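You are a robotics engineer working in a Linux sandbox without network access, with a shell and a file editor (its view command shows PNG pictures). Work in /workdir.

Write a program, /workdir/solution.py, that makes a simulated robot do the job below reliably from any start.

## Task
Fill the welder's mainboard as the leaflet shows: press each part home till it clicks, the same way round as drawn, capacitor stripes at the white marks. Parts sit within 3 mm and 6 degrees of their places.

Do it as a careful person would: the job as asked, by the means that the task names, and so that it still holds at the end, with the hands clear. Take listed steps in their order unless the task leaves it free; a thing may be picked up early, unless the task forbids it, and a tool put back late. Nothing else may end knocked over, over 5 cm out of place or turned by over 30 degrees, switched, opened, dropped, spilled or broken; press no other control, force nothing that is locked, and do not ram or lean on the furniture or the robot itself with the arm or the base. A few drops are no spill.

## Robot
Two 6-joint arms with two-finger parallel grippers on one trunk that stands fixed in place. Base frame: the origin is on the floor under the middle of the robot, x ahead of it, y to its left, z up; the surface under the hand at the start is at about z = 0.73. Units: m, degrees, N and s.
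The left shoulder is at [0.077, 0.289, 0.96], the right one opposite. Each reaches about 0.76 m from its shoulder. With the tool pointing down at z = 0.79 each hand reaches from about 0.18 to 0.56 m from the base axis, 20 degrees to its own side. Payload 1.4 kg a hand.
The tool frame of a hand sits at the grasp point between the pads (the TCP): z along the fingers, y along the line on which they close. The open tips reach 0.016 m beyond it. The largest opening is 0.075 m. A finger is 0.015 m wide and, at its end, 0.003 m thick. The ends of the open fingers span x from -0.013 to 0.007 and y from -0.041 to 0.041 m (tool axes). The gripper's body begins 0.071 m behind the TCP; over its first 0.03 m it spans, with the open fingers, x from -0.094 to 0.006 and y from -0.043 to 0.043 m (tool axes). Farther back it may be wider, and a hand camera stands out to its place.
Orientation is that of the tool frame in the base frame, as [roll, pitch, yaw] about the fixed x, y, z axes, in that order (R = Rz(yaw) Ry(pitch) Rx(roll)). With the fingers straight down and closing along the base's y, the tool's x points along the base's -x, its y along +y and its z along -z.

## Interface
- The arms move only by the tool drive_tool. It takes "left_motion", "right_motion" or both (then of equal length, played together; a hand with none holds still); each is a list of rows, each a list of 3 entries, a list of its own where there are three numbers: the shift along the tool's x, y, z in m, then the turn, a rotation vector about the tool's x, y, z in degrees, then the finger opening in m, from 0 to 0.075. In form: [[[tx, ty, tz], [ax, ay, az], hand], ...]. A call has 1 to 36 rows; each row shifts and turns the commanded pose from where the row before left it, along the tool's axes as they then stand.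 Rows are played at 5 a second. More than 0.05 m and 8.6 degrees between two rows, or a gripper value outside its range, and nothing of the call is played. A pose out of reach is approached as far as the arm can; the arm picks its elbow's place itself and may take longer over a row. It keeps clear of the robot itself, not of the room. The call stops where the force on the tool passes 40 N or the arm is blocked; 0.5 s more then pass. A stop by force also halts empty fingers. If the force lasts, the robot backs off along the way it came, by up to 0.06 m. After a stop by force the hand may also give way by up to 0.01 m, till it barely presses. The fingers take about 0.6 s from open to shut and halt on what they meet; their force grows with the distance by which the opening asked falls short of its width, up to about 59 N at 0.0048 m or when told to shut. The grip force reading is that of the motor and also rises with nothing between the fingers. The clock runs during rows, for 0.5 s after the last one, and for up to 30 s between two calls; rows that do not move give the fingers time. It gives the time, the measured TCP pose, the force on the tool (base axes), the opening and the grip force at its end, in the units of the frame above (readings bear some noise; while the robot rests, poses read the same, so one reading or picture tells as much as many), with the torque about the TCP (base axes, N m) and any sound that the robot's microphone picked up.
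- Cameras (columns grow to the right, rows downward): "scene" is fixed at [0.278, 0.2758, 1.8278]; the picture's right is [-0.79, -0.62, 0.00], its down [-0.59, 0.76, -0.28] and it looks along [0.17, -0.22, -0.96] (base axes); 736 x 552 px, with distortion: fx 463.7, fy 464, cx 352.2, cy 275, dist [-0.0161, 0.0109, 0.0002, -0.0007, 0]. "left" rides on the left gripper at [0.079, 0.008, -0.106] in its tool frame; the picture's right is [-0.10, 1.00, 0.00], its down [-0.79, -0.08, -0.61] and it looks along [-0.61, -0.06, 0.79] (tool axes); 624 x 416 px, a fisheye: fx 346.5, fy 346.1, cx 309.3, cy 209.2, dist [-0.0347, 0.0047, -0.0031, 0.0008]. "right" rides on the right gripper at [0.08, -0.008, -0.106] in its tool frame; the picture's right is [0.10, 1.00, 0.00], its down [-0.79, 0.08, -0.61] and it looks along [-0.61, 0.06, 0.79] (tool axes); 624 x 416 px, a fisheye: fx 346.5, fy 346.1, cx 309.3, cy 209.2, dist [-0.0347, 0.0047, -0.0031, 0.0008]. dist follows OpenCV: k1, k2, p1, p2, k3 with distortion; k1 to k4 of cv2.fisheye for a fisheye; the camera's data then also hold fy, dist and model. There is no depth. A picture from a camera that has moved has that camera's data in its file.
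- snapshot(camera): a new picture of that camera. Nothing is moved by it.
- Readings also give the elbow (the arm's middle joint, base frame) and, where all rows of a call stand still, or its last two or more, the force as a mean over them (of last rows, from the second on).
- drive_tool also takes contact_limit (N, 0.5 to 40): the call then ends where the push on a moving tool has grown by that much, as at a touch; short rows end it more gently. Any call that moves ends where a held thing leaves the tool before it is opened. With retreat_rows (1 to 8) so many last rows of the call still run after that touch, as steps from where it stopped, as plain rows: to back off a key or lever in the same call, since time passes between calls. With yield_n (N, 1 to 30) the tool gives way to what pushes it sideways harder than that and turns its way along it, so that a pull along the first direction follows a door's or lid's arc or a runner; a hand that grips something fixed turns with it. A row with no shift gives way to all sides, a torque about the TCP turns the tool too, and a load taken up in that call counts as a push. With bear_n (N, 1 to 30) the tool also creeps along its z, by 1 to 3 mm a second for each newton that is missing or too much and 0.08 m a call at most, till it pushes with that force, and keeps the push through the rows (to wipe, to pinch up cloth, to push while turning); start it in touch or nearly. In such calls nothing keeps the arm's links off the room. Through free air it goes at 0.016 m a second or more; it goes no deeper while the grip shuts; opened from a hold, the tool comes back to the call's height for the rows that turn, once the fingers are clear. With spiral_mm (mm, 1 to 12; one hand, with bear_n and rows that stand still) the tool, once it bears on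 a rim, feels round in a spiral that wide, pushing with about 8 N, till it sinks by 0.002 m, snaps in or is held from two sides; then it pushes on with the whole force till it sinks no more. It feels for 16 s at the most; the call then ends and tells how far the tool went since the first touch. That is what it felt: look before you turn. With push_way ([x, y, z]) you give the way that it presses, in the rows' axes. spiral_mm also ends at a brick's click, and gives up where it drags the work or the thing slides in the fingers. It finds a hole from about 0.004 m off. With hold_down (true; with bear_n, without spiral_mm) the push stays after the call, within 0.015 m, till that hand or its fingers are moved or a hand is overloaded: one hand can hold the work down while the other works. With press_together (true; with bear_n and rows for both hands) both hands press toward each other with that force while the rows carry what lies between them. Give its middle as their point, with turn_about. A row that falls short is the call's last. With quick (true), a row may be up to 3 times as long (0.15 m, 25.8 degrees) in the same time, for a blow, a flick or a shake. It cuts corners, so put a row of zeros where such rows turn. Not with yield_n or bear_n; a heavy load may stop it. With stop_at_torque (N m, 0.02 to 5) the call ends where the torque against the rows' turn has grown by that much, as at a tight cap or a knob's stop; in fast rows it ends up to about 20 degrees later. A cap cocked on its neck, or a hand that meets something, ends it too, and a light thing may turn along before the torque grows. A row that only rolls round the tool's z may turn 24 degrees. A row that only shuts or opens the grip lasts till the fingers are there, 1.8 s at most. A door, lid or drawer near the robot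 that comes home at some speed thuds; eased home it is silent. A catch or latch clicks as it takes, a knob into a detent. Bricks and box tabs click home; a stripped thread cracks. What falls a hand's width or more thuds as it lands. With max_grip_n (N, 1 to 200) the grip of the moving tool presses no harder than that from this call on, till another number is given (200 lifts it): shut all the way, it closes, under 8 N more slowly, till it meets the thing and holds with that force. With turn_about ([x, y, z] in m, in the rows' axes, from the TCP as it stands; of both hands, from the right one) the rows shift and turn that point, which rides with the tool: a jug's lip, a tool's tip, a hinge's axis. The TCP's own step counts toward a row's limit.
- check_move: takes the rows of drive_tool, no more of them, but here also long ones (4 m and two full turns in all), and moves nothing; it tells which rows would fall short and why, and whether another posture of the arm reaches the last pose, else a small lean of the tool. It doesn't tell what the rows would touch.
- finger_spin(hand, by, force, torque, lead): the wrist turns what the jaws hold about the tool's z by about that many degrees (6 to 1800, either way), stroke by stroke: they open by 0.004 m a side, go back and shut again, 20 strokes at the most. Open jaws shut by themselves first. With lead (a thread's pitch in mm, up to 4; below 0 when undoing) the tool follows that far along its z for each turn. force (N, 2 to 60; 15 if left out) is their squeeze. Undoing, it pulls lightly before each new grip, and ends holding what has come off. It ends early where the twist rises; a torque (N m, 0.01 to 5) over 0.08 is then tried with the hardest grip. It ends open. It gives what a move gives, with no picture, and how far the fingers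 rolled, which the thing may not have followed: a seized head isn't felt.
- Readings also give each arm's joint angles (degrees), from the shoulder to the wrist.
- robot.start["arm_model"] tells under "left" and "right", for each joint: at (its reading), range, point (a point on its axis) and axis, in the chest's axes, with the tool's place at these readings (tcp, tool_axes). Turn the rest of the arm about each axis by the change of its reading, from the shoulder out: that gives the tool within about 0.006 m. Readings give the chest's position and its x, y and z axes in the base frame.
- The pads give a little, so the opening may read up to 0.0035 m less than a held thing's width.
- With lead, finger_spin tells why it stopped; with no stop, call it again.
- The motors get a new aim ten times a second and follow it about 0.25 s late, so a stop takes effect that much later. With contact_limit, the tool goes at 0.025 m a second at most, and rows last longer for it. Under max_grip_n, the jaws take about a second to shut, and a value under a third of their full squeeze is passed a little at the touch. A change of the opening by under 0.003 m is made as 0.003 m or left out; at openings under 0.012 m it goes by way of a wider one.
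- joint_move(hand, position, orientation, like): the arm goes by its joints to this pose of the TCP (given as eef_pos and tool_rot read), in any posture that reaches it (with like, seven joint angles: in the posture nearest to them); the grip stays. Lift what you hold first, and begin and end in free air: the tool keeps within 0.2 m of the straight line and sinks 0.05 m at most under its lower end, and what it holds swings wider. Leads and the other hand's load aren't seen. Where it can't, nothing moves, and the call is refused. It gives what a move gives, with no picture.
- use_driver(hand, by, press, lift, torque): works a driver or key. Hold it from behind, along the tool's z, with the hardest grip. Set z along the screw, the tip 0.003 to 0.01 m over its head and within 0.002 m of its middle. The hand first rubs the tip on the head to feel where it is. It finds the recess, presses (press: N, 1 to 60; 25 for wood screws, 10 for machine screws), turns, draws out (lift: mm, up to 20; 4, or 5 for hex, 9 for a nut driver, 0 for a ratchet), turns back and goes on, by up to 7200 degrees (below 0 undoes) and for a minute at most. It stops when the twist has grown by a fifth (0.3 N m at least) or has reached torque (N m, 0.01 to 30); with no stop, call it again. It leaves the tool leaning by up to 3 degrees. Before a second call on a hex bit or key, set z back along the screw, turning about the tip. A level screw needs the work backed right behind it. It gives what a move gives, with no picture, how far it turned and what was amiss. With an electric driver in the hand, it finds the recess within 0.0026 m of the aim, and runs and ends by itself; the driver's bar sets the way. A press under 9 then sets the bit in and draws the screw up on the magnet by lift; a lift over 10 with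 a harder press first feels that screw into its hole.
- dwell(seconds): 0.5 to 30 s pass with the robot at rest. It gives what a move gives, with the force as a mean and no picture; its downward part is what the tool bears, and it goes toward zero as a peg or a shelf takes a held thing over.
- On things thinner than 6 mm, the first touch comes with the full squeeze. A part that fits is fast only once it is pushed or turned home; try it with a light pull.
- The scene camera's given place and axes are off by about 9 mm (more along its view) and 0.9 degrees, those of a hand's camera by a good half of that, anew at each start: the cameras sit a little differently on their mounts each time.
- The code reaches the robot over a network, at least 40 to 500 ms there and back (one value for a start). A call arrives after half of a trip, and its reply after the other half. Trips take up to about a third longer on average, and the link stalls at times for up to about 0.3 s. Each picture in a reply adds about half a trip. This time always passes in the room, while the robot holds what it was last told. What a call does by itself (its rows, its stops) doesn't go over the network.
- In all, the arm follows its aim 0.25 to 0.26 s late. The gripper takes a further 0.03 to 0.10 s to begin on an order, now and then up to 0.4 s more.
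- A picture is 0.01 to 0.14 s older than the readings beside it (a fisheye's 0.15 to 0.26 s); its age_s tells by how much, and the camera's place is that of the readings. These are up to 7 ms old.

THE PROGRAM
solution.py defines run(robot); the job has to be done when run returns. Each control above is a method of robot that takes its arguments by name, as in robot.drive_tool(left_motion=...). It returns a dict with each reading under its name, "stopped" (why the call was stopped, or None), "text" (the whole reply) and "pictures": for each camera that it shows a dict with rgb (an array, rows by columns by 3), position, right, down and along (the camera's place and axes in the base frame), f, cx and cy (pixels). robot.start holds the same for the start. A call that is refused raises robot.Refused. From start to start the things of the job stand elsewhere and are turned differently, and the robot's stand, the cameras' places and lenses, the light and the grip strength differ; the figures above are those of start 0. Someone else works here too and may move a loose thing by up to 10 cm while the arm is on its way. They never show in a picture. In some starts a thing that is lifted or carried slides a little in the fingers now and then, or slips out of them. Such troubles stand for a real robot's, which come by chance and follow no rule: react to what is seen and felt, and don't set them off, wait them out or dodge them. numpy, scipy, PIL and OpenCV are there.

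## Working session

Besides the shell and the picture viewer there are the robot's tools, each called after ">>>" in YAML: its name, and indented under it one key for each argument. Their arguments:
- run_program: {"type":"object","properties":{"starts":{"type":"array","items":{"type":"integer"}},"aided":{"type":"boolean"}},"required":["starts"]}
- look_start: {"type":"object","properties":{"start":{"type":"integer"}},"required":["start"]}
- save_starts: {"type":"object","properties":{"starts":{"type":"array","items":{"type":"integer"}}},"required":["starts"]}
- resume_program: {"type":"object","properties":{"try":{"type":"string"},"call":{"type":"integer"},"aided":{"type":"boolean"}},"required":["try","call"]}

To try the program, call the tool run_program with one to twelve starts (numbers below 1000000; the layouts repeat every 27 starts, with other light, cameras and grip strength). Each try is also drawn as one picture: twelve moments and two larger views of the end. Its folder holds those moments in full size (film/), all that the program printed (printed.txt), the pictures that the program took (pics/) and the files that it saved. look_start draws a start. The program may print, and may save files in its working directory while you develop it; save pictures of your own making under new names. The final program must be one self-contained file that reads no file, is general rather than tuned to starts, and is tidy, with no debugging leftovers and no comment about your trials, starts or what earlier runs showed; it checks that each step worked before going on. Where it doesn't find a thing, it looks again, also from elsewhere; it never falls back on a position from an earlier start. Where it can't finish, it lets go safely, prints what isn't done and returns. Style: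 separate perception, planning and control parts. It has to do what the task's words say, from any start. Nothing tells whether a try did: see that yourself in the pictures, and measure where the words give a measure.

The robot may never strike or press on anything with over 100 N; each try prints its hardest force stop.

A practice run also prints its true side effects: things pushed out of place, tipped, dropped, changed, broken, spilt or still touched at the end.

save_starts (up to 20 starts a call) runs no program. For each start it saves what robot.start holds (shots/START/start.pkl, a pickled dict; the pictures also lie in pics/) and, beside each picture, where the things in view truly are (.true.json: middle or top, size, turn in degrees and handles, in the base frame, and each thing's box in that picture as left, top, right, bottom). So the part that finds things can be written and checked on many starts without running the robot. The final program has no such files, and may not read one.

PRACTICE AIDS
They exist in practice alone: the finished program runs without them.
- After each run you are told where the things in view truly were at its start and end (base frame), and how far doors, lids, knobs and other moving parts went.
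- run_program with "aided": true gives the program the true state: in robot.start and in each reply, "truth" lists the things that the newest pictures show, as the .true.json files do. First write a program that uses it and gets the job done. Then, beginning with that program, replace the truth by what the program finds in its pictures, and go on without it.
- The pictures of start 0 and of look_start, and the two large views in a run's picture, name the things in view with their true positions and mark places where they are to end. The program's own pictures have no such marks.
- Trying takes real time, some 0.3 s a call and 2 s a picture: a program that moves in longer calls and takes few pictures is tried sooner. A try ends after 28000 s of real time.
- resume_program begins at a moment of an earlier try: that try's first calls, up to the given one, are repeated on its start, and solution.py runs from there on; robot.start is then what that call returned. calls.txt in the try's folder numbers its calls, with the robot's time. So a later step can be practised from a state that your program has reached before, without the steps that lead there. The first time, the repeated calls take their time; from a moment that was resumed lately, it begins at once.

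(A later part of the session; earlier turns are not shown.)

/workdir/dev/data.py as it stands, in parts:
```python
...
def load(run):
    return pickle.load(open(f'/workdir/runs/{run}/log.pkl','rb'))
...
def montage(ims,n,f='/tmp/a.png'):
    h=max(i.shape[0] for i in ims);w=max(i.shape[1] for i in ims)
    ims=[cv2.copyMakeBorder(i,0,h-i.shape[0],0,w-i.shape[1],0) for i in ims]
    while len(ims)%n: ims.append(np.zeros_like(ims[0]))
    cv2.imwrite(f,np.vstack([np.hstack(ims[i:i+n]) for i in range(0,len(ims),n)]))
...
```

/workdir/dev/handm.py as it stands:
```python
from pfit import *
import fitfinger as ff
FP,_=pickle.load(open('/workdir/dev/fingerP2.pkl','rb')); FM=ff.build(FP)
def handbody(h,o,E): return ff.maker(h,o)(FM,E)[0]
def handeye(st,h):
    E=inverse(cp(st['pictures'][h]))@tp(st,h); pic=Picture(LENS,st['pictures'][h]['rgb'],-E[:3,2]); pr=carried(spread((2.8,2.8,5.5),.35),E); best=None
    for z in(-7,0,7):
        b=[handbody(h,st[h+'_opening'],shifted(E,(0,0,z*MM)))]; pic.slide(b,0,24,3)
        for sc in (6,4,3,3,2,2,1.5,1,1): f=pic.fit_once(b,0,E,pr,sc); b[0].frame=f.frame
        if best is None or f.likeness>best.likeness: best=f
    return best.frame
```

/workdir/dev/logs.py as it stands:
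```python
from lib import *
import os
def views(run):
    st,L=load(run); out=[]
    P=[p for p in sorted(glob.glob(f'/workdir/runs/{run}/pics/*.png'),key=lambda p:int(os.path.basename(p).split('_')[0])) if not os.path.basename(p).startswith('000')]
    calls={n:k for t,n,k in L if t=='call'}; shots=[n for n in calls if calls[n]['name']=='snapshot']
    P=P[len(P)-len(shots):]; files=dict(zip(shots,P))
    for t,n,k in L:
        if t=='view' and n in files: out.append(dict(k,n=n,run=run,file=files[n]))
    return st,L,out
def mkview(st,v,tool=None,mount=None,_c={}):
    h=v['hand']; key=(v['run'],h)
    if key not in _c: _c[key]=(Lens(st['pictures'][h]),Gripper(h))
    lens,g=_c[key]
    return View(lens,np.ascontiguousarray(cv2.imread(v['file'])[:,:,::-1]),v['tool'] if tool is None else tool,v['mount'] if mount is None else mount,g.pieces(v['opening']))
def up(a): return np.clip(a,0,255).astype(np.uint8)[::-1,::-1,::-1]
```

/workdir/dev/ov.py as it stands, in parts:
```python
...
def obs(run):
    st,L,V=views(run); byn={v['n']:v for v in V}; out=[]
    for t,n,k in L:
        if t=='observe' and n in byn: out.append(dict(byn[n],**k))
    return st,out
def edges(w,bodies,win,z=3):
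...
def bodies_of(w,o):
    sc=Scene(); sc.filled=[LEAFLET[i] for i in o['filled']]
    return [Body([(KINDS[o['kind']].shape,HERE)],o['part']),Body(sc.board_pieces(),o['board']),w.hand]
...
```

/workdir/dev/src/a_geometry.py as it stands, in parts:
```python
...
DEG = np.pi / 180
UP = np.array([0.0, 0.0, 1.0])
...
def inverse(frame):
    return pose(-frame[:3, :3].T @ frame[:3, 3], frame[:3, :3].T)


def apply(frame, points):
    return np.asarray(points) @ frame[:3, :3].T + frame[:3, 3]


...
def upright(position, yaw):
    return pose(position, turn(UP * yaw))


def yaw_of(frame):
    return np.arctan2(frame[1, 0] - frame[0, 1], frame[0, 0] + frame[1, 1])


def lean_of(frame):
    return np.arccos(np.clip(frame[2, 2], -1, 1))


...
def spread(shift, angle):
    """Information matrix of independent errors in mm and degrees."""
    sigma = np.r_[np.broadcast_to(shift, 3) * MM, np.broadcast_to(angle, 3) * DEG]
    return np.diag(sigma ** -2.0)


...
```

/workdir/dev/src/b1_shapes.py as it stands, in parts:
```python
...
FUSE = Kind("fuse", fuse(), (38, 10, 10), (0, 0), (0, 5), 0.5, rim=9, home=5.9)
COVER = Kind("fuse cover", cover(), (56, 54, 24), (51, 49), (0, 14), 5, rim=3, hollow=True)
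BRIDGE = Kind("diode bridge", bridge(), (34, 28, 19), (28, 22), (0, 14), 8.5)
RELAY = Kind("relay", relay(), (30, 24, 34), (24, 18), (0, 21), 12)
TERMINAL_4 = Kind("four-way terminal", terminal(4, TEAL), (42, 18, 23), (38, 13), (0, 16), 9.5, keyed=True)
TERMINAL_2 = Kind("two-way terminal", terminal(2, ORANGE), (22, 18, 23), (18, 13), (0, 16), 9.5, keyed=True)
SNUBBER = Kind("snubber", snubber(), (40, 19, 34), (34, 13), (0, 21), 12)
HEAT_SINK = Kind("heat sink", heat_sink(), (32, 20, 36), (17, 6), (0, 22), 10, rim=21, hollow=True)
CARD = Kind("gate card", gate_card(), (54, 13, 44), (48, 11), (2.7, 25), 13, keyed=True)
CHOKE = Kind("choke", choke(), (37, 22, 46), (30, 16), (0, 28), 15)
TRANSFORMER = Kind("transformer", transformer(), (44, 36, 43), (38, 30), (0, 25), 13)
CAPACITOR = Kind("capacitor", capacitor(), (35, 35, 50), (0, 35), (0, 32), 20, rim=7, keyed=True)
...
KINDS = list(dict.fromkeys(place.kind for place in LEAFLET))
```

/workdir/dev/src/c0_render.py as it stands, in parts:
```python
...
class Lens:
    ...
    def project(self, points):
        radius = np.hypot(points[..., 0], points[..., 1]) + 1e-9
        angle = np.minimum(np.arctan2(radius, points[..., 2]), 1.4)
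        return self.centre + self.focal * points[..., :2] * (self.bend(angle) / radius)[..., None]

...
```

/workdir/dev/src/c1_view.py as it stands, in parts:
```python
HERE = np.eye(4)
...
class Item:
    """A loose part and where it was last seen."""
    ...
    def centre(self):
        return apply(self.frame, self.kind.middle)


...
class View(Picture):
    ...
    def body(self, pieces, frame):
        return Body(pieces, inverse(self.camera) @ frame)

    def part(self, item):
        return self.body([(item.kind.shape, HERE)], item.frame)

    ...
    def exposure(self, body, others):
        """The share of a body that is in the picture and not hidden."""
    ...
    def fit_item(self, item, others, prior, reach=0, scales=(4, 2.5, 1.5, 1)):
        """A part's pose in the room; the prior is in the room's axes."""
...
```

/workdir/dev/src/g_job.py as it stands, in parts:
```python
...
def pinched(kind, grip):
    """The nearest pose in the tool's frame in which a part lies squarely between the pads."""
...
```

```bash
cd /workdir/dev; head -1 ../runs/011_start1/printed.txt; head -1 ../runs/011_start0/printed.txt; cat > tr.py <<'E'
from ov import *
NM={'bus capacitor':CAPACITOR,'auxiliary transformer':TRANSFORMER,'mains choke':CHOKE,'plug-in relay':RELAY,'diode bridge':BRIDGE,'clip-on heat sink':HEAT_SINK,'gate driver card':CARD,'board fuse':FUSE,'fuse cover':COVER,'snubber capacitor':SNUBBER}
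TB=upright((.528,.02,.7605),-90*DEG)
def truths(run):
    st,L=load(run); out={}
    for t,n,k in L:
        if t=='call' and k['name']=='snapshot' and 'truth' in k['reply']: out[n]=k['reply']['truth']
    return out
if __name__=='__main__':
  for s in (0,1,3,4):
    run=f'011_start{s}'; st,O=obs(run); T=truths(run)
    if s==0: print(T[O[3]['n']][:2] if isinstance(T[O[3]['n']],list) else T[O[3]['n']])
    print({o['name'] for t in T.values() for o in t})
    R={}
    for o in O:
        kind=KINDS[o['kind']]; est=TB@inverse(o['board'])@o['part']; c=apply(est,kind.middle); cam=(TB@inverse(o['board']))[:3,3]
        C=[t for t in T[o['n']] if NM.get(t['name']) is kind]
        if not C: continue
        t=min(C,key=lambda t:np.linalg.norm(t['centre']-c)); d=(c-t['centre'])*1e3
        if np.linalg.norm(d)>20: continue
        ray=(c-cam)/np.linalg.norm(c-cam); side=np.cross(UP,ray); side/=np.linalg.norm(side)
        R.setdefault(kind.name,[]).append([d@ray,d@side,d@np.cross(ray,side),yaw_of(est)/DEG-t['yaw'],lean_of(est)/DEG-t['tilt']])
    for k,v in R.items(): print(s,k.ljust(14),len(v),np.median(v,0),np.std(v,0))
E
python3 tr.py
```

```text
left missing {'four-way terminal': 1, 'two-way terminal': 1, 'snubber': 2, 'heat sink': 2, 'gate card': 2, 'choke': 1, 'transformer': 1}
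left missing {'four-way terminal': 1, 'two-way terminal': 1, 'snubber': 2, 'heat sink': 2, 'gate card': 2, 'choke': 1, 'transformer': 1}
[{'name': 'bus capacitor', 'centre': [0.546, 0.264, 0.755], 'size': [0.035, 0.035, 0.05], 'yaw': -77.0, 'tilt': 0, 'foot_top_z': [0.73, 0.78]}, {'name': 'bus capacitor', 'centre': [0.67, 0.212, 0.755], 'size': [0.035, 0.035, 0.05], 'yaw': -53.0, 'tilt': 0, 'foot_top_z': [0.73, 0.78]}]
{'board fuse', 'gate driver card', 'diode bridge', 'plug-in relay', 'auxiliary transformer', 'fuse cover', 'clip-on heat sink', 'bus capacitor', 'mains choke'}
0 fuse           10 [ 7.95  0.38  0.56 -0.56 -7.74] [0.66 0.42 0.38 0.35 4.13]
0 fuse cover     13 [-0.27  0.29 -0.32 -0.5   0.42] [0.38 0.22 0.14 0.28 0.97]
0 diode bridge   5 [2.5  0.09 0.12 0.18 1.1 ] [2.76 0.45 0.51 0.24 1.39]
0 relay          14 [-0.85  0.15 -0.13 -0.49  2.  ] [0.58 0.57 0.49 0.7  3.64]
0 capacitor      20 [0.77 0.45 0.16 0.95 0.11] [0.91 0.51 0.72 0.95 0.97]
{'board fuse', 'gate driver card', 'diode bridge', 'plug-in relay', 'auxiliary transformer', 'fuse cover', 'clip-on heat sink', 'bus capacitor', 'mains choke'}
1 fuse cover     13 [-0.92  0.7  -0.48 -0.08  0.89] [0.49 0.25 0.2  0.25 1.06]
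1 diode bridge   13 [3.6  0.28 0.74 0.24 0.72] [0.46 0.2  0.21 0.45 0.77]
1 relay          26 [-0.69  0.46 -0.92 -0.24  3.72] [1.19 0.55 1.32 0.5  2.44]
1 capacitor      13 [-2.81  0.29 -0.33  5.51 -0.28] [ 8.76  2.77  4.29 11.62 25.68]
{'board fuse', 'gate driver card', 'diode bridge', 'plug-in relay', 'auxiliary transformer', 'fuse cover', 'clip-on heat sink', 'bus capacitor', 'mains choke'}
3 heat sink      17 [ -2.97   0.     0.59  -0.25 -11.99] [4.11 0.98 3.12 0.98 6.66]
3 gate card      18 [ 2.13  0.47  1.24 -1.21  1.21] [0.9  0.58 0.87 0.98 3.02]
3 choke          11 [ 1.16 -0.31 -0.06 -0.34 -5.31] [ 3.71  5.12  8.63 12.12 23.28]
{'snubber capacitor', 'board fuse', 'gate driver card', 'diode bridge', 'plug-in relay', 'auxiliary transformer', 'fuse cover', 'clip-on heat sink', 'bus capacitor', 'mains choke'}
4 heat sink      26 [-2.01 -0.   -0.01  0.13 -8.81] [3.07 0.82 1.1  1.2  6.77]
4 gate card      5 [ 1.06  0.41  1.09 -0.73  0.16] [1.5  0.38 0.43 1.15 1.84]
4 choke          12 [ 1.13  0.4   0.42  0.88 -9.01] [5.49 1.47 2.07 0.88 2.64]
4 transformer    13 [-0.71  0.9  -0.22  2.98 -0.1 ] [0.57 0.47 0.33 0.66 0.44]
```

```bash
cd /workdir/dev; cat > t5.py <<'E'
from tr import *
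ims=[]
for run,kind,i in (('011_start0',FUSE,1),('011_start1',BRIDGE,1),('011_start3',TERMINAL_4,1),('011_start3',TERMINAL_2,1),('011_start3',HEAT_SINK,0),('011_start4',CHOKE,0)):
    st,O=obs(run); o=[o for o in O if KINDS[o['kind']] is kind][i]
    w=mkview(st,o); b=bodies_of(w,o); c=w.lens.project(apply(o['part'],kind.middle)).astype(int); half=np.array([64,60]) if kind not in(HEAT_SINK,CHOKE) else np.array([64,72])
    ims+=edges(w,b,np.r_[c-half,c+half],4)
montage(ims,4)
E
python3 t5.py
```

```text
(no output)
```

View /tmp/a.png

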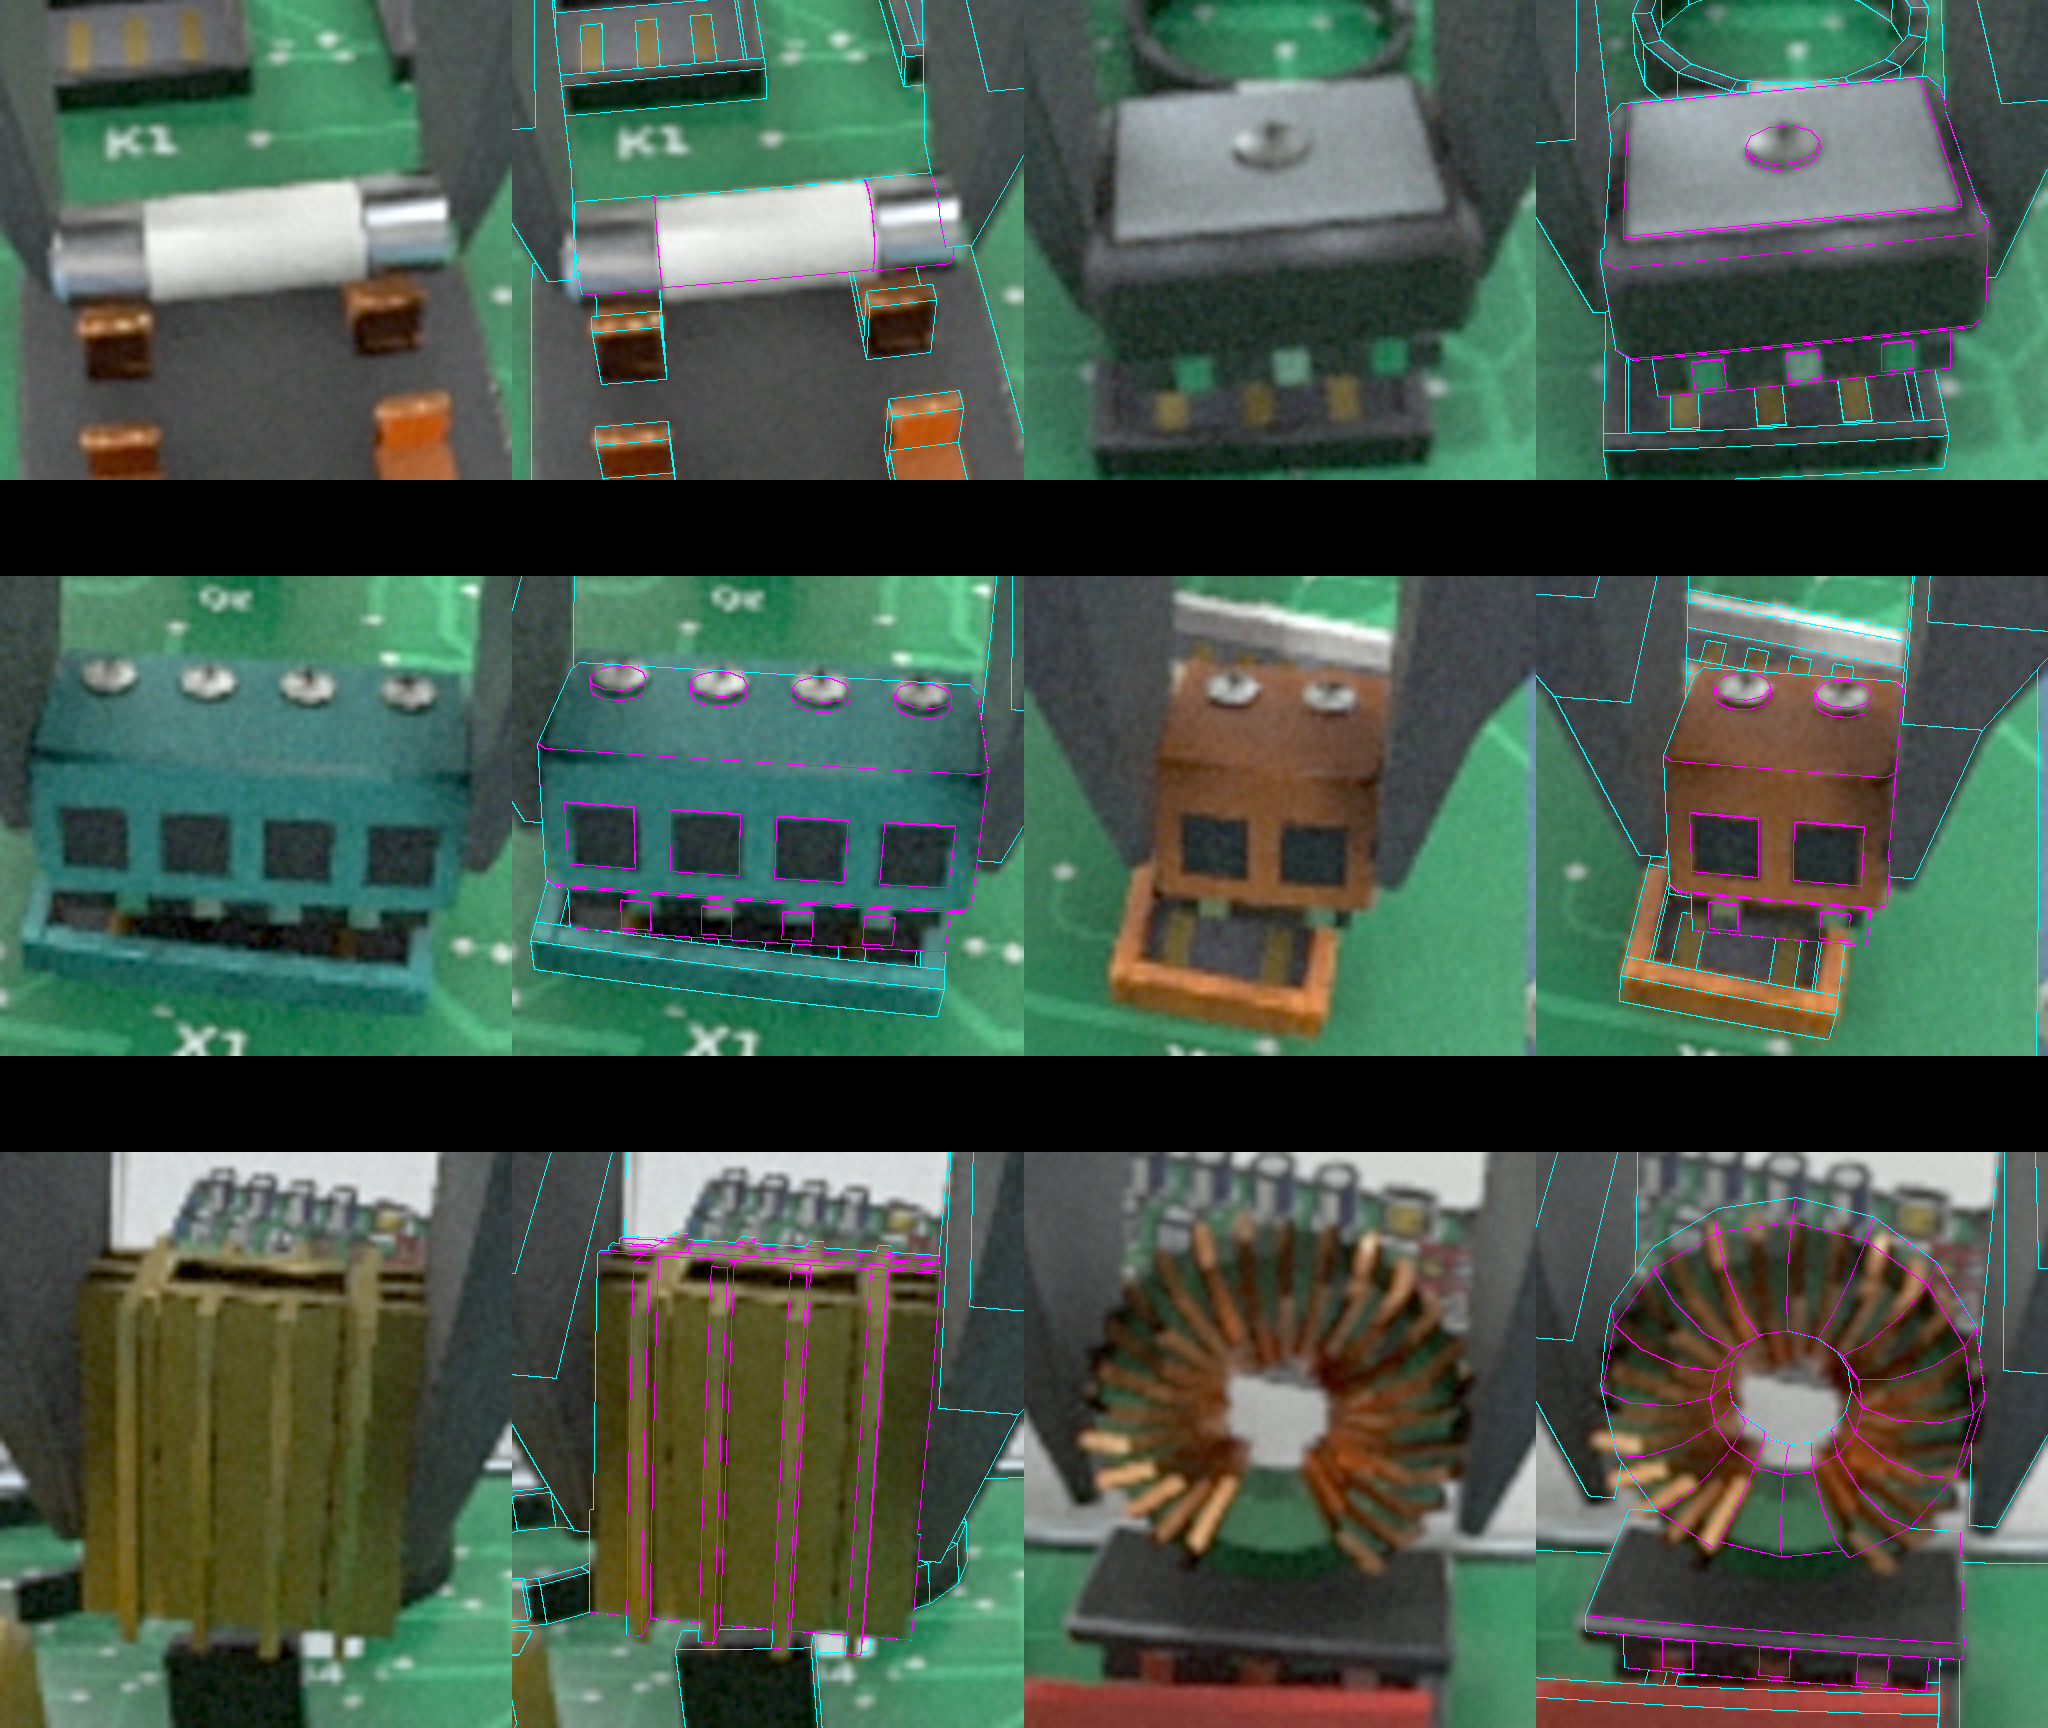

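```bash
cd /workdir/dev; cat pfit.py fitparts.py; head -40 partm.py
```

```text
# generic parametric model fitter (finite differences over many views)
from models import *
LENS.rays[3]=LENS.grid(3)
def pstep(build,p,groups,keys,h=0.25,sig=3.0,p0=None,prior=None,scale=0.8,fine=3,gain=1.3,dr=0.6):
    """build(p)->model; groups: list of dict(frame=,expected=,views=[(pic,mk(model,frame)->bodies)]); body 0 is fitted"""
    n=len(keys); H=np.eye(n)/sig**2; p0=p0 or p; g=np.array([(p0[k]-p[k])/sig**2 for k in keys])
    base=build(p); var=[[build({**p,k:p[k]+s*h}) for s in(1,-1)] for k in keys]
    cost=0;N=0; back=[]
    for G in groups:
        frame=G['frame']; m_=n+(6 if prior is not None else 0); h_=np.zeros((m_,m_)); g_=np.zeros(m_)
        for pic,mk in G['views']:
            b=mk(base,frame); w=pic.lens.window(b[0].points(),8)
            if (w[2:]-w[:2]).min()<14: continue
            v=Rendering(pic.lens,b,w,pic.up,fine); im=crop(pic.image,w); cols=v.match_colours(im,scale+.2); m=contrast(v.paint(cols),scale)
            near=cv2.dilate(v.mask(0).astype(np.uint8),np.ones((int(2*scale+3)|1,)*2,np.uint8))>0
            near[:2]=near[-2:]=False;near[:,:2]=near[:,-2:]=False
            if near.sum()<50: continue
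            def img(model,f):
                u=Rendering(pic.lens,mk(model,f),w,pic.up,fine); u.backdrop=v.backdrop
                return contrast(u.paint(cols),scale)[near] if len(u.colours)==len(cols) else None
            r=(contrast(im,scale)-m)[near]; J=[]
            for a,b in var:
                ma,mb=img(a,frame),img(b,frame)
                J.append(np.zeros_like(r) if ma is None or mb is None else (ma-mb)/(2*h))
            if prior is not None:
                for i in range(6):
                    d=np.zeros(6); d[i]=h*MM if i<3 else dr*DEG
                    J.append((img(base,frame@step_pose(d))-img(base,frame@step_pose(-d)))/(2*d[i]))
            J=np.stack(J,-1); wt=1/(9+(r**2).sum(1)*.3+0.05*(m[near]**2).sum(1))/12/scale**2
            Jw=(J*wt[:,None,None]).reshape(-1,m_); h_+=Jw.T@J.reshape(-1,m_); g_+=Jw.T@r.ravel()
            cost+=np.log1p((r**2).sum(1)/30).sum();N+=len(r)
        if prior is not None:
            pr=G.get('prior',prior); g6=g_[n:]-pr@step_between(G['expected'],frame); B=np.linalg.inv(h_[n:,n:]+pr); back.append((G,B,g6,h_[n:,:n]))
            g_=g_[:n]-h_[:n,n:]@B@g6; h_=h_[:n,:n]-h_[:n,n:]@B@h_[n:,:n]
        H+=h_; g+=g_
    d=np.clip(np.linalg.solve(H,g),-2*scale,2*scale) if n else np.zeros(0); sd=np.sqrt(np.diag(np.linalg.inv(H))) if n else []
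    for G,B,g6,C in back: G['frame']=G['frame']@step_pose(gain*B@(g6-C@d))
    return {**p,**{k:p[k]+gain*x for k,x in zip(keys,d)}},dict(zip(keys,sd)),cost/max(N,1)
def fmt(p,sd=None): return ' '.join(f"{k}={v:.2f}"+(f"~{sd[k]:.2f}" if sd and k in sd and sd[k]>.15 else '') for k,v in p.items())
from partm import *
import time
V=pickle.load(open(sys.argv[2] if len(sys.argv)>2 else 'partV.pkl','rb')); P=partparams(); names=[k for k in P if len(sys.argv)<4 or any(a in k for a in sys.argv[3:])]
FIX={'bus capacitor':'D H','auxiliary transformer':'L','mains choke':'','plug-in relay':'L','diode bridge':'L','clip-on heat sink':'H','gate driver card':'L','board fuse':'L','fuse cover':'L','snubber capacitor':'L','teal':'sp','orange':'sp'}
for k in names:
    G=[]
    for a in V[k]:
        hb=handbody(a['hand'],a['opening'],a['E'])
        G.append(dict(frame=a['frame'],expected=a['expected'],views=[(Picture(LENS,a['rgb'],a['up']),lambda M,f,hb=hb:[Body([(M,I4)],f),hb])]))
    keys=[j for j in P[k] if j not in FIX[k].split()+['pp','pw','p0','p1']]
    for it in range(int(sys.argv[1])):
        P[k],sd,c=pstep(lambda p:Shape(PARTS[k][0](p)),P[k],G,keys,h=.25,sig=1.5,p0=PARTS[k][1],prior=spread(5,(2,2,5)),scale=1.2 if it<2 else .8,gain=1.4,dr=1)
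    for a,g in zip(V[k],G): a['frame']=g['frame']
    print(k,round(c,2),fmt({j:v for j,v in P[k].items() if j not in('pp','pw','p0','p1')},sd),flush=True)
    Q=partparams(); Q[k]=P[k]; pickle.dump(Q,open('partP.pkl','wb'))
from handm import *
DARK=(42,42,42);SILVER=(190,195,195);CHIP=(45,50,58);GREEN=(70,140,95);OLIVE=(110,100,50)
def foot(p,n): return [block(0,0,p['fl'],p['fw'],0,p['fh'],DARK)]+[block(x,0,p['pw'],p['fw']+.3,p['p0'],p['p1'],MAT) for x in row(n,p['pp'])]
def F(fl,fw,pp,**k): return dict(fl=fl,fw=fw,fh=6,pw=3,p0=.6,p1=4,pp=pp,**k)
def cap(p):
    D,H=p['D'],p['H']; a=np.linspace(-1,1,4)*np.arcsin(p['sw']/D)
    st=[(r*np.sin(t),-r*np.cos(t),z) for t in a for r,z in((D/2+.25,p['s0']),(D/2+.25,H-p['b']),(D/2-p['b'],H+.15),(p['d']/2,H+.15),(p['d']/2,p['s0']))]
    return [post(0,0,[(0,D-2*p['b0']),(p['b0'],D),(H-p['b'],D),(H,D-2*p['b'])],CAPB,28),post(0,0,[(H-1,p['d']),(H+.1,p['d'])],SILVER,24),(st,WHITE,2)]
CAPB=(40,55,110)
def trafo(p): return foot(p,4)+[block(0,0,p['L'],p['W'],p['fh'],p['ph'],DARK),block(0,0,p['cl'],p['cw'],p['ph'],p['H'],GREY),block(0,0,p['yl'],p['yw'],p['y0'],p['y1'],YELLOW,p['yb'])]
def choke(p):
    o=foot(p,3)+[block(0,0,p['L'],p['W'],p['fh'],p['ph'],DARK)]; n=16; c=circle(1,10)
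    ring=lambda t,r,w:np.c_[(p['R']+r*c[:,0])*np.sin(t),w*c[:,1],p['zc']-(p['R']+r*c[:,0])*np.cos(t)]
    for k in range(n):
        g=k in(0,n-1); r,w=(p['r']-p['g'],p['w']-p['g']) if g else (p['r'],p['w'])
        o.append((np.vstack([ring(2*np.pi*(k+j)/n,r,w) for j in(0,1)]),GREEN if g else WIRE))
    return o
WIRE=(150,110,60)
def relay(p): return foot(p,3)+[block(0,0,p['L'],p['W'],p['fh'],p['H'],WHITE,p['b'])]
def diode(p): return foot(p,3)+[block(0,0,p['L'],p['W'],p['fh'],p['bh'],DARK,p['b']),block(0,0,p['tl'],p['tw'],p['bh']-1,p['H'],SILVER),post(0,0,[(p['H']-1,p['sd']),(p['H']+p['sh'],p['sd'])],(150,145,125),10)]
def sink(p):
    H=p['H']; o=walls(0,0,p['il'],p['iw'],p['t'],0,H,BRASS)
    for s in(-1,1):
        o+=[block(x,s*(p['W']/2+p['iw']/2+p['t'])/2,p['ft'],p['W']/2-p['iw']/2-p['t'],0,H,BRASS) for x in row(4,p['px'])]
        o+=[block(s*(p['L']/2+p['il']/2+p['t'])/2,y,p['L']/2-p['il']/2-p['t'],p['ft'],0,H,BRASS) for y in row(3,p['py'])]
    return o
def card(p): return foot(p,6)+[block(0,0,p['bl'],p['bw'],p['fh'],p['ph'],DARK),block(0,p['cy'],p['L'],p['ct'],p['c0'],p['H'],RED),
    block(p['yx'],(p['cy']+p['yf'])/2,p['yl'],p['cy']-p['yf'],p['y0'],p['y1'],YELLOW,1)]+[block(p['kx'],(p['cy']+p['kf'])/2,p['kl'],p['cy']-p['kf'],z-p['kh']/2,z+p['kh']/2,CHIP) for z in(p['k0'],p['k1'])]
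def fuse(p): return [rod(-p['bl']/2,p['bl']/2,p['D']/2,p['d'],WHITE)]+[rod(s*p['bl']/2,s*p['L']/2,p['D']/2,p['D'],(150,160,165)) for s in(-1,1)]
def cover(p): return walls(0,0,p['L']-2*p['t'],p['W']-2*p['t'],p['t'],0,p['H'],AMBER)+[block(0,0,p['L']-2*p['t'],p['W']-2*p['t'],p['H']-2,p['H'],(185,180,140))]
def snub(p): return foot(p,4)+[block(0,0,p['L'],p['W'],p['fh'],p['H'],YELLOW,p['b'])]
def term(n,col):
    return lambda p:foot(p,n)+[block(0,0,p['L'],p['W'],p['fh'],p['H'],col,p['b'])]+[s for x in row(n,p['sp']) for s in(post(x,p['sy'],[(p['H']-1,p['sd']),(p['H']+p['sh'],p['sd'])],(185,185,175),10),block(x,-p['W']/2,p['hw'],.4,p['h0'],p['h1'],CHIP))]
PARTS={'bus capacitor':(cap,dict(D=35,H=50,b=1.5,b0=1,d=28,sw=12,s0=1)),
'auxiliary transformer':(trafo,F(37,30,8.1,L=44,W=36,ph=8.5,cl=42,cw=14,H=43,yl=27,yw=32,y0=13,y1=39,yb=4)),
'mains choke':(choke,F(29,16,9.6,L=36,W=22,ph=8.5,R=12.3,r=6,w=7,zc=27.5,g=1)),
'plug-in relay':(relay,F(24,18,7.6,L=30,W=24,H=34,b=1.5)),
'diode bridge':(diode,F(28,22,8.9,L=34,W=28,bh=16.5,b=1.5,tl=30,tw=24,H=17.5,sd=6,sh=1.2)),
'clip-on heat sink':(sink,dict(H=36,L=32,W=20,il=17.5,iw=6.5,t=2.5,ft=1.5,px=7,py=4.5)),
'gate driver card':(card,F(48,11,6.2,bl=50,bw=13,ph=9,cy=4,L=54,ct=1.8,c0=9,H=44,yx=-13,yl=18,yf=-5,y0=15,y1=31,kx=13,kl=17,kf=-1,kh=9,k0=18,k1=31)),
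```

```bash
cd /workdir/dev; cat > t6.py <<'E'
from tr import *
ims=[]
def downs(run):
    st,L,V=views(run); byn={v['n']:v for v in V}
    return st,[dict(byn[n],**k) for t,n,k in L if t=='down']
if __name__=='__main__':
  for run,kinds in (('011_start3',(TERMINAL_4,TERMINAL_2,HEAT_SINK,CHOKE,CARD,SNUBBER)),('011_start4',(TERMINAL_4,CHOKE,TRANSFORMER,HEAT_SINK)),('011_start0',(FUSE,BRIDGE))):
    st,D=downs(run)
    for kind in kinds:
        o=[o for o in D if KINDS[o['kind']] is kind][0]
        w=mkview(st,o); b=[w.body([(kind.shape,HERE)],o['frame']),w.hand]; c=w.lens.project(apply(b[0].frame,kind.middle)).astype(int); half=np.array([62,62])
        ims+=edges(w,b,np.r_[c-half,c+half],4)[:1]
  montage(ims,4)
E
python3 t6.py
```

```text
(no output)
```

View /tmp/a.png

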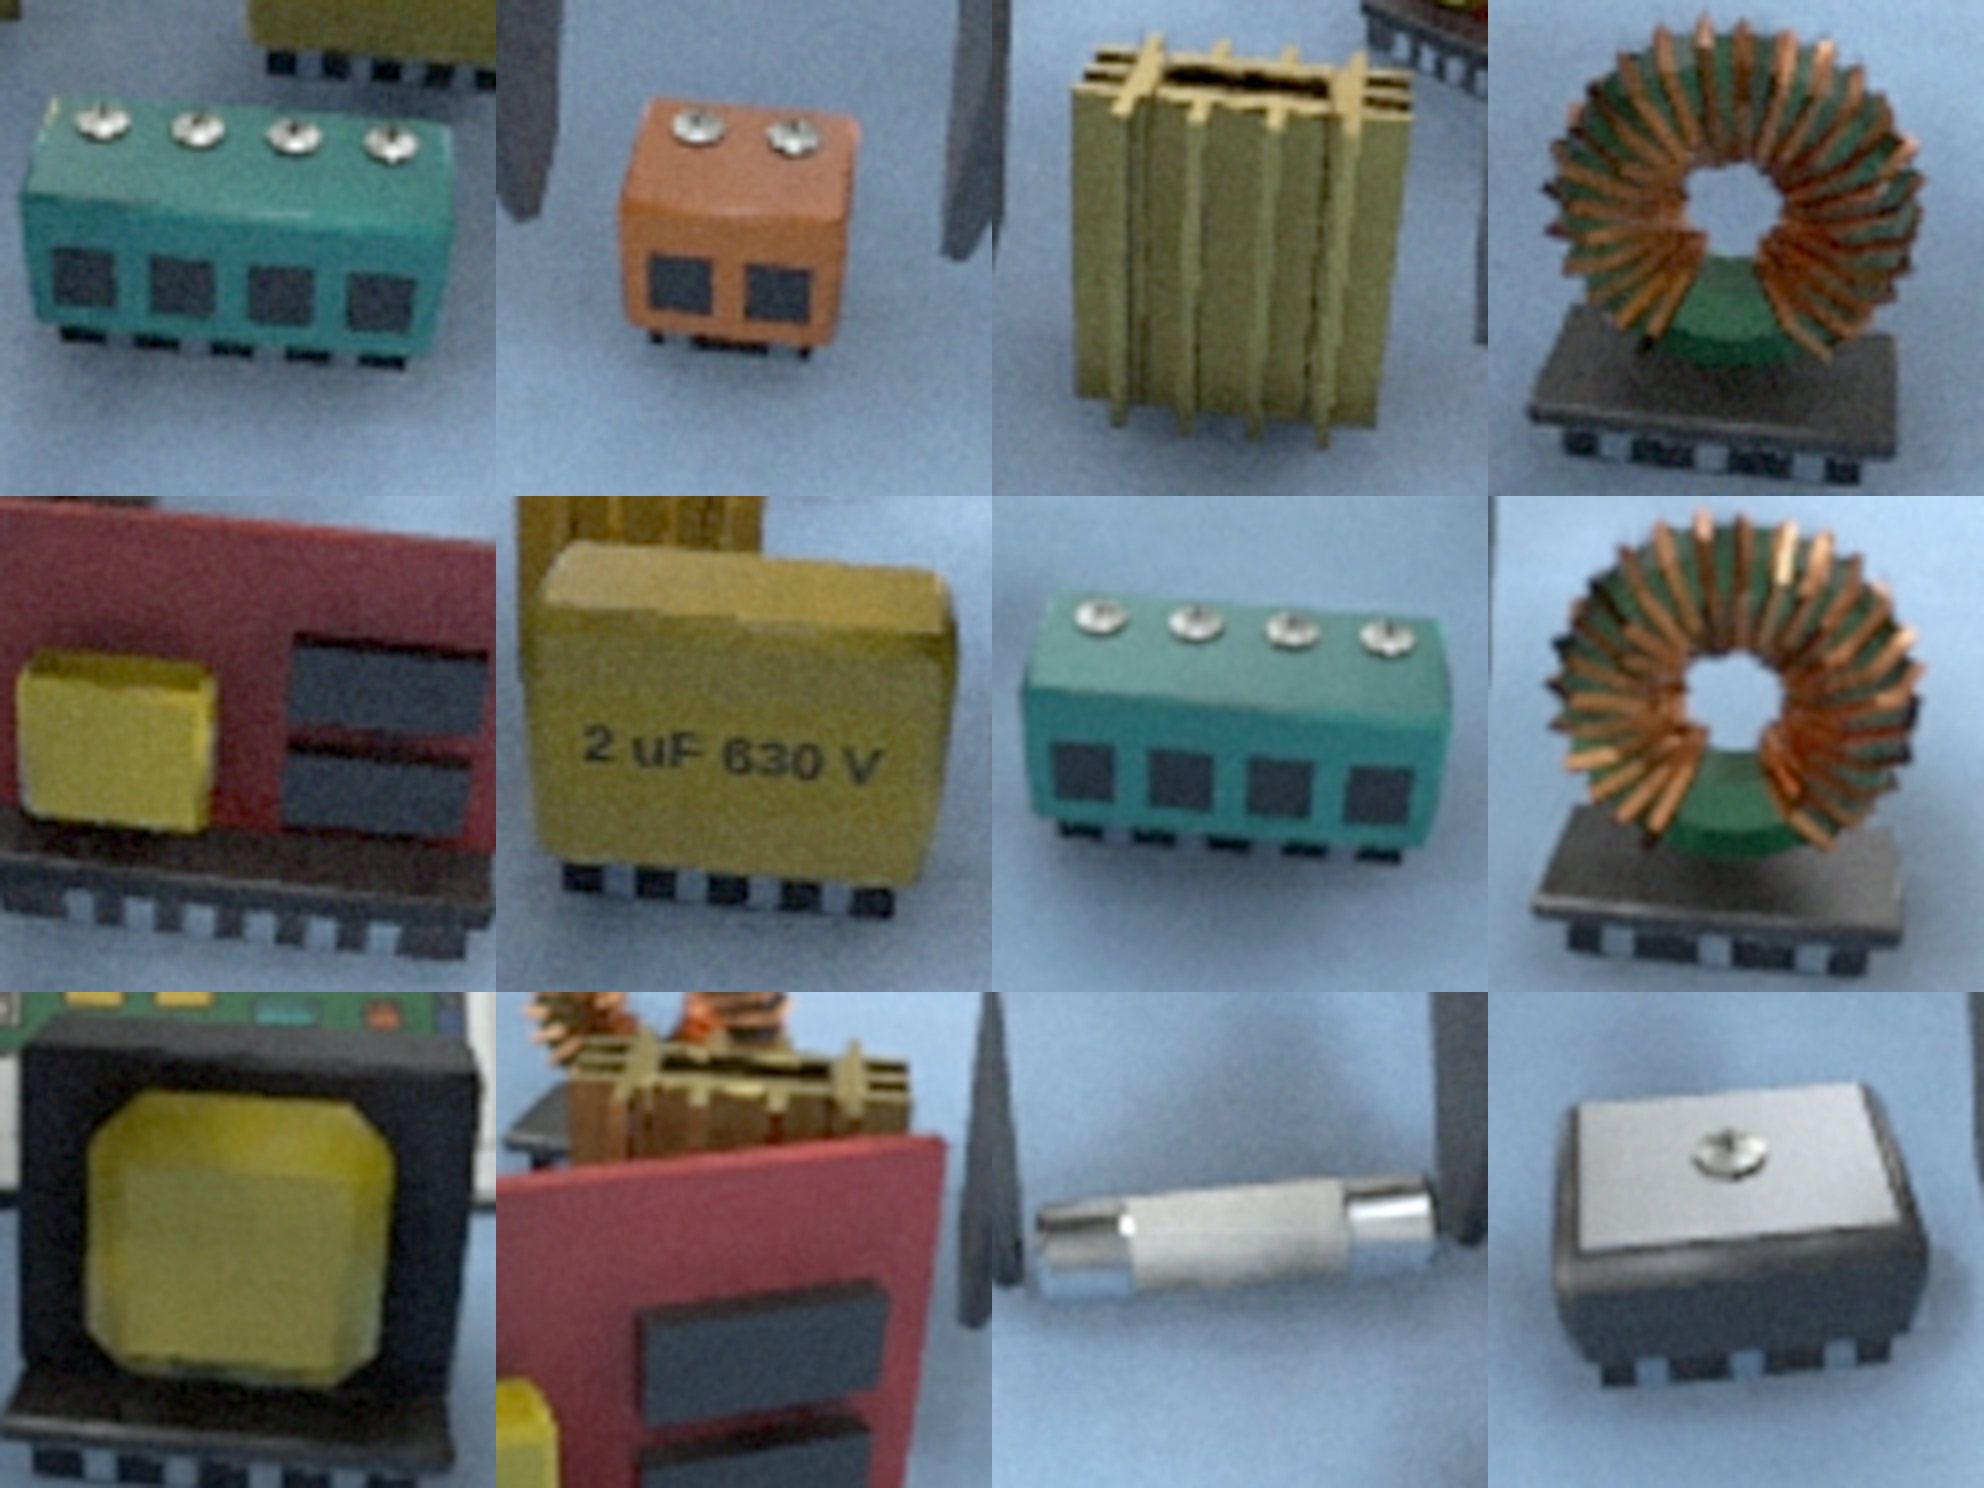

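```bash
cd /workdir/dev; cat > pv.py <<'E'
# collect views of each kind: (rgb, lens key, hand pieces, frame in camera, up, others)
from tr import *
from t6 import downs
out={k.name:[] for k in KINDS}
for run in ['010_start0','010_start1','010_start3','010_start4','011_start0','011_start1','011_start3','011_start4']:
    st,L,V=views(run); _,D=downs(run); _,O=obs(run); T=truths(run); inhand={o['n'] for o in O}
    for d in D:
        kind=KINDS[d['kind']]; item=Item(kind,upright(d['frame'][:3,3],yaw_of(d['frame'])))
        for v in V:
            if v['n']>d['n'] or v['n'] in inhand or v['hand']!=d['hand']: continue
            w=mkview(st,v); dist=np.linalg.norm(item.centre()-w.camera[:3,3])
            if dist>.27 or w.exposure(w.part(item),[w.hand])<.93: continue
            f=w.fit_item(item,[w.hand],spread((8,8,4),(1,1,8)),14 if v['n']<d['n'] else 0,(3,2,1.3,1))
            if f.likeness>(.45 if kind is FUSE else .6 if kind is CHOKE else .74): out[kind.name].append(dict(v=v,frame=inverse(w.camera)@f.frame,like=f.likeness,dist=dist,board=None,upright=inverse(w.camera)[:3,:3]))
    seen={}
    for o in O:
        kind=KINDS[o['kind']]; key=(o['kind'],len(o['filled'])); seen[key]=seen.get(key,0)+1
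        if seen[key] not in (1,2,3): continue
        w=mkview(st,o); part=o['part'] if 'grip' not in o or seen[key]>1 else w.mount@pinched(kind,o['grip'])
        if o['opening']<.015: continue
        tru=None
        if o['n'] in T:
            cam=TB@inverse(o['board']); c=apply(cam@part,kind.middle); C=[t for t in T[o['n']] if NM.get(t['name']) is kind]
            if C:
                t=min(C,key=lambda t:np.linalg.norm(t['centre']-c))
                if np.linalg.norm(t['centre']-c)<.02: tru=dict(t,incam=apply(inverse(cam),t['centre']))
        out[kind.name].append(dict(v={k:o[k] for k in o},frame=part,like=0,dist=.14,board=o['board'],filled=o['filled'],truth=tru))
    print(run,{k:len(v) for k,v in out.items()},flush=True)
    for t in T.values():
        for o in t:
            if o['tilt']==0: out.setdefault('sizes',{})[o['name']]=o['size']
print(out['sizes'])
pickle.dump(out,open('pv.pkl','wb'))
E
export OMP_NUM_THREADS=1; time python3 pv.py | tail -2
```

```text
011_start4 {'fuse': 8, 'fuse cover': 14, 'diode bridge': 18, 'relay': 29, 'four-way terminal': 14, 'two-way terminal': 7, 'snubber': 33, 'heat sink': 40, 'gate card': 26, 'choke': 16, 'transformer': 16, 'capacitor': 53, 'sizes': 9}
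{'bus capacitor': [0.035, 0.035, 0.05], 'auxiliary transformer': [0.044, 0.036, 0.043], 'mains choke': [0.037, 0.022, 0.046], 'plug-in relay': [0.03, 0.024, 0.034], 'diode bridge': [0.034, 0.028, 0.019], 'clip-on heat sink': [0.032, 0.02, 0.036], 'gate driver card': [0.054, 0.013, 0.044], 'board fuse': [0.038, 0.01, 0.01], 'fuse cover': [0.056, 0.054, 0.024], 'snubber capacitor': [0.04, 0.019, 0.034]}
real	0m24.243s
user	0m22.324s
sys	0m0.815s
```

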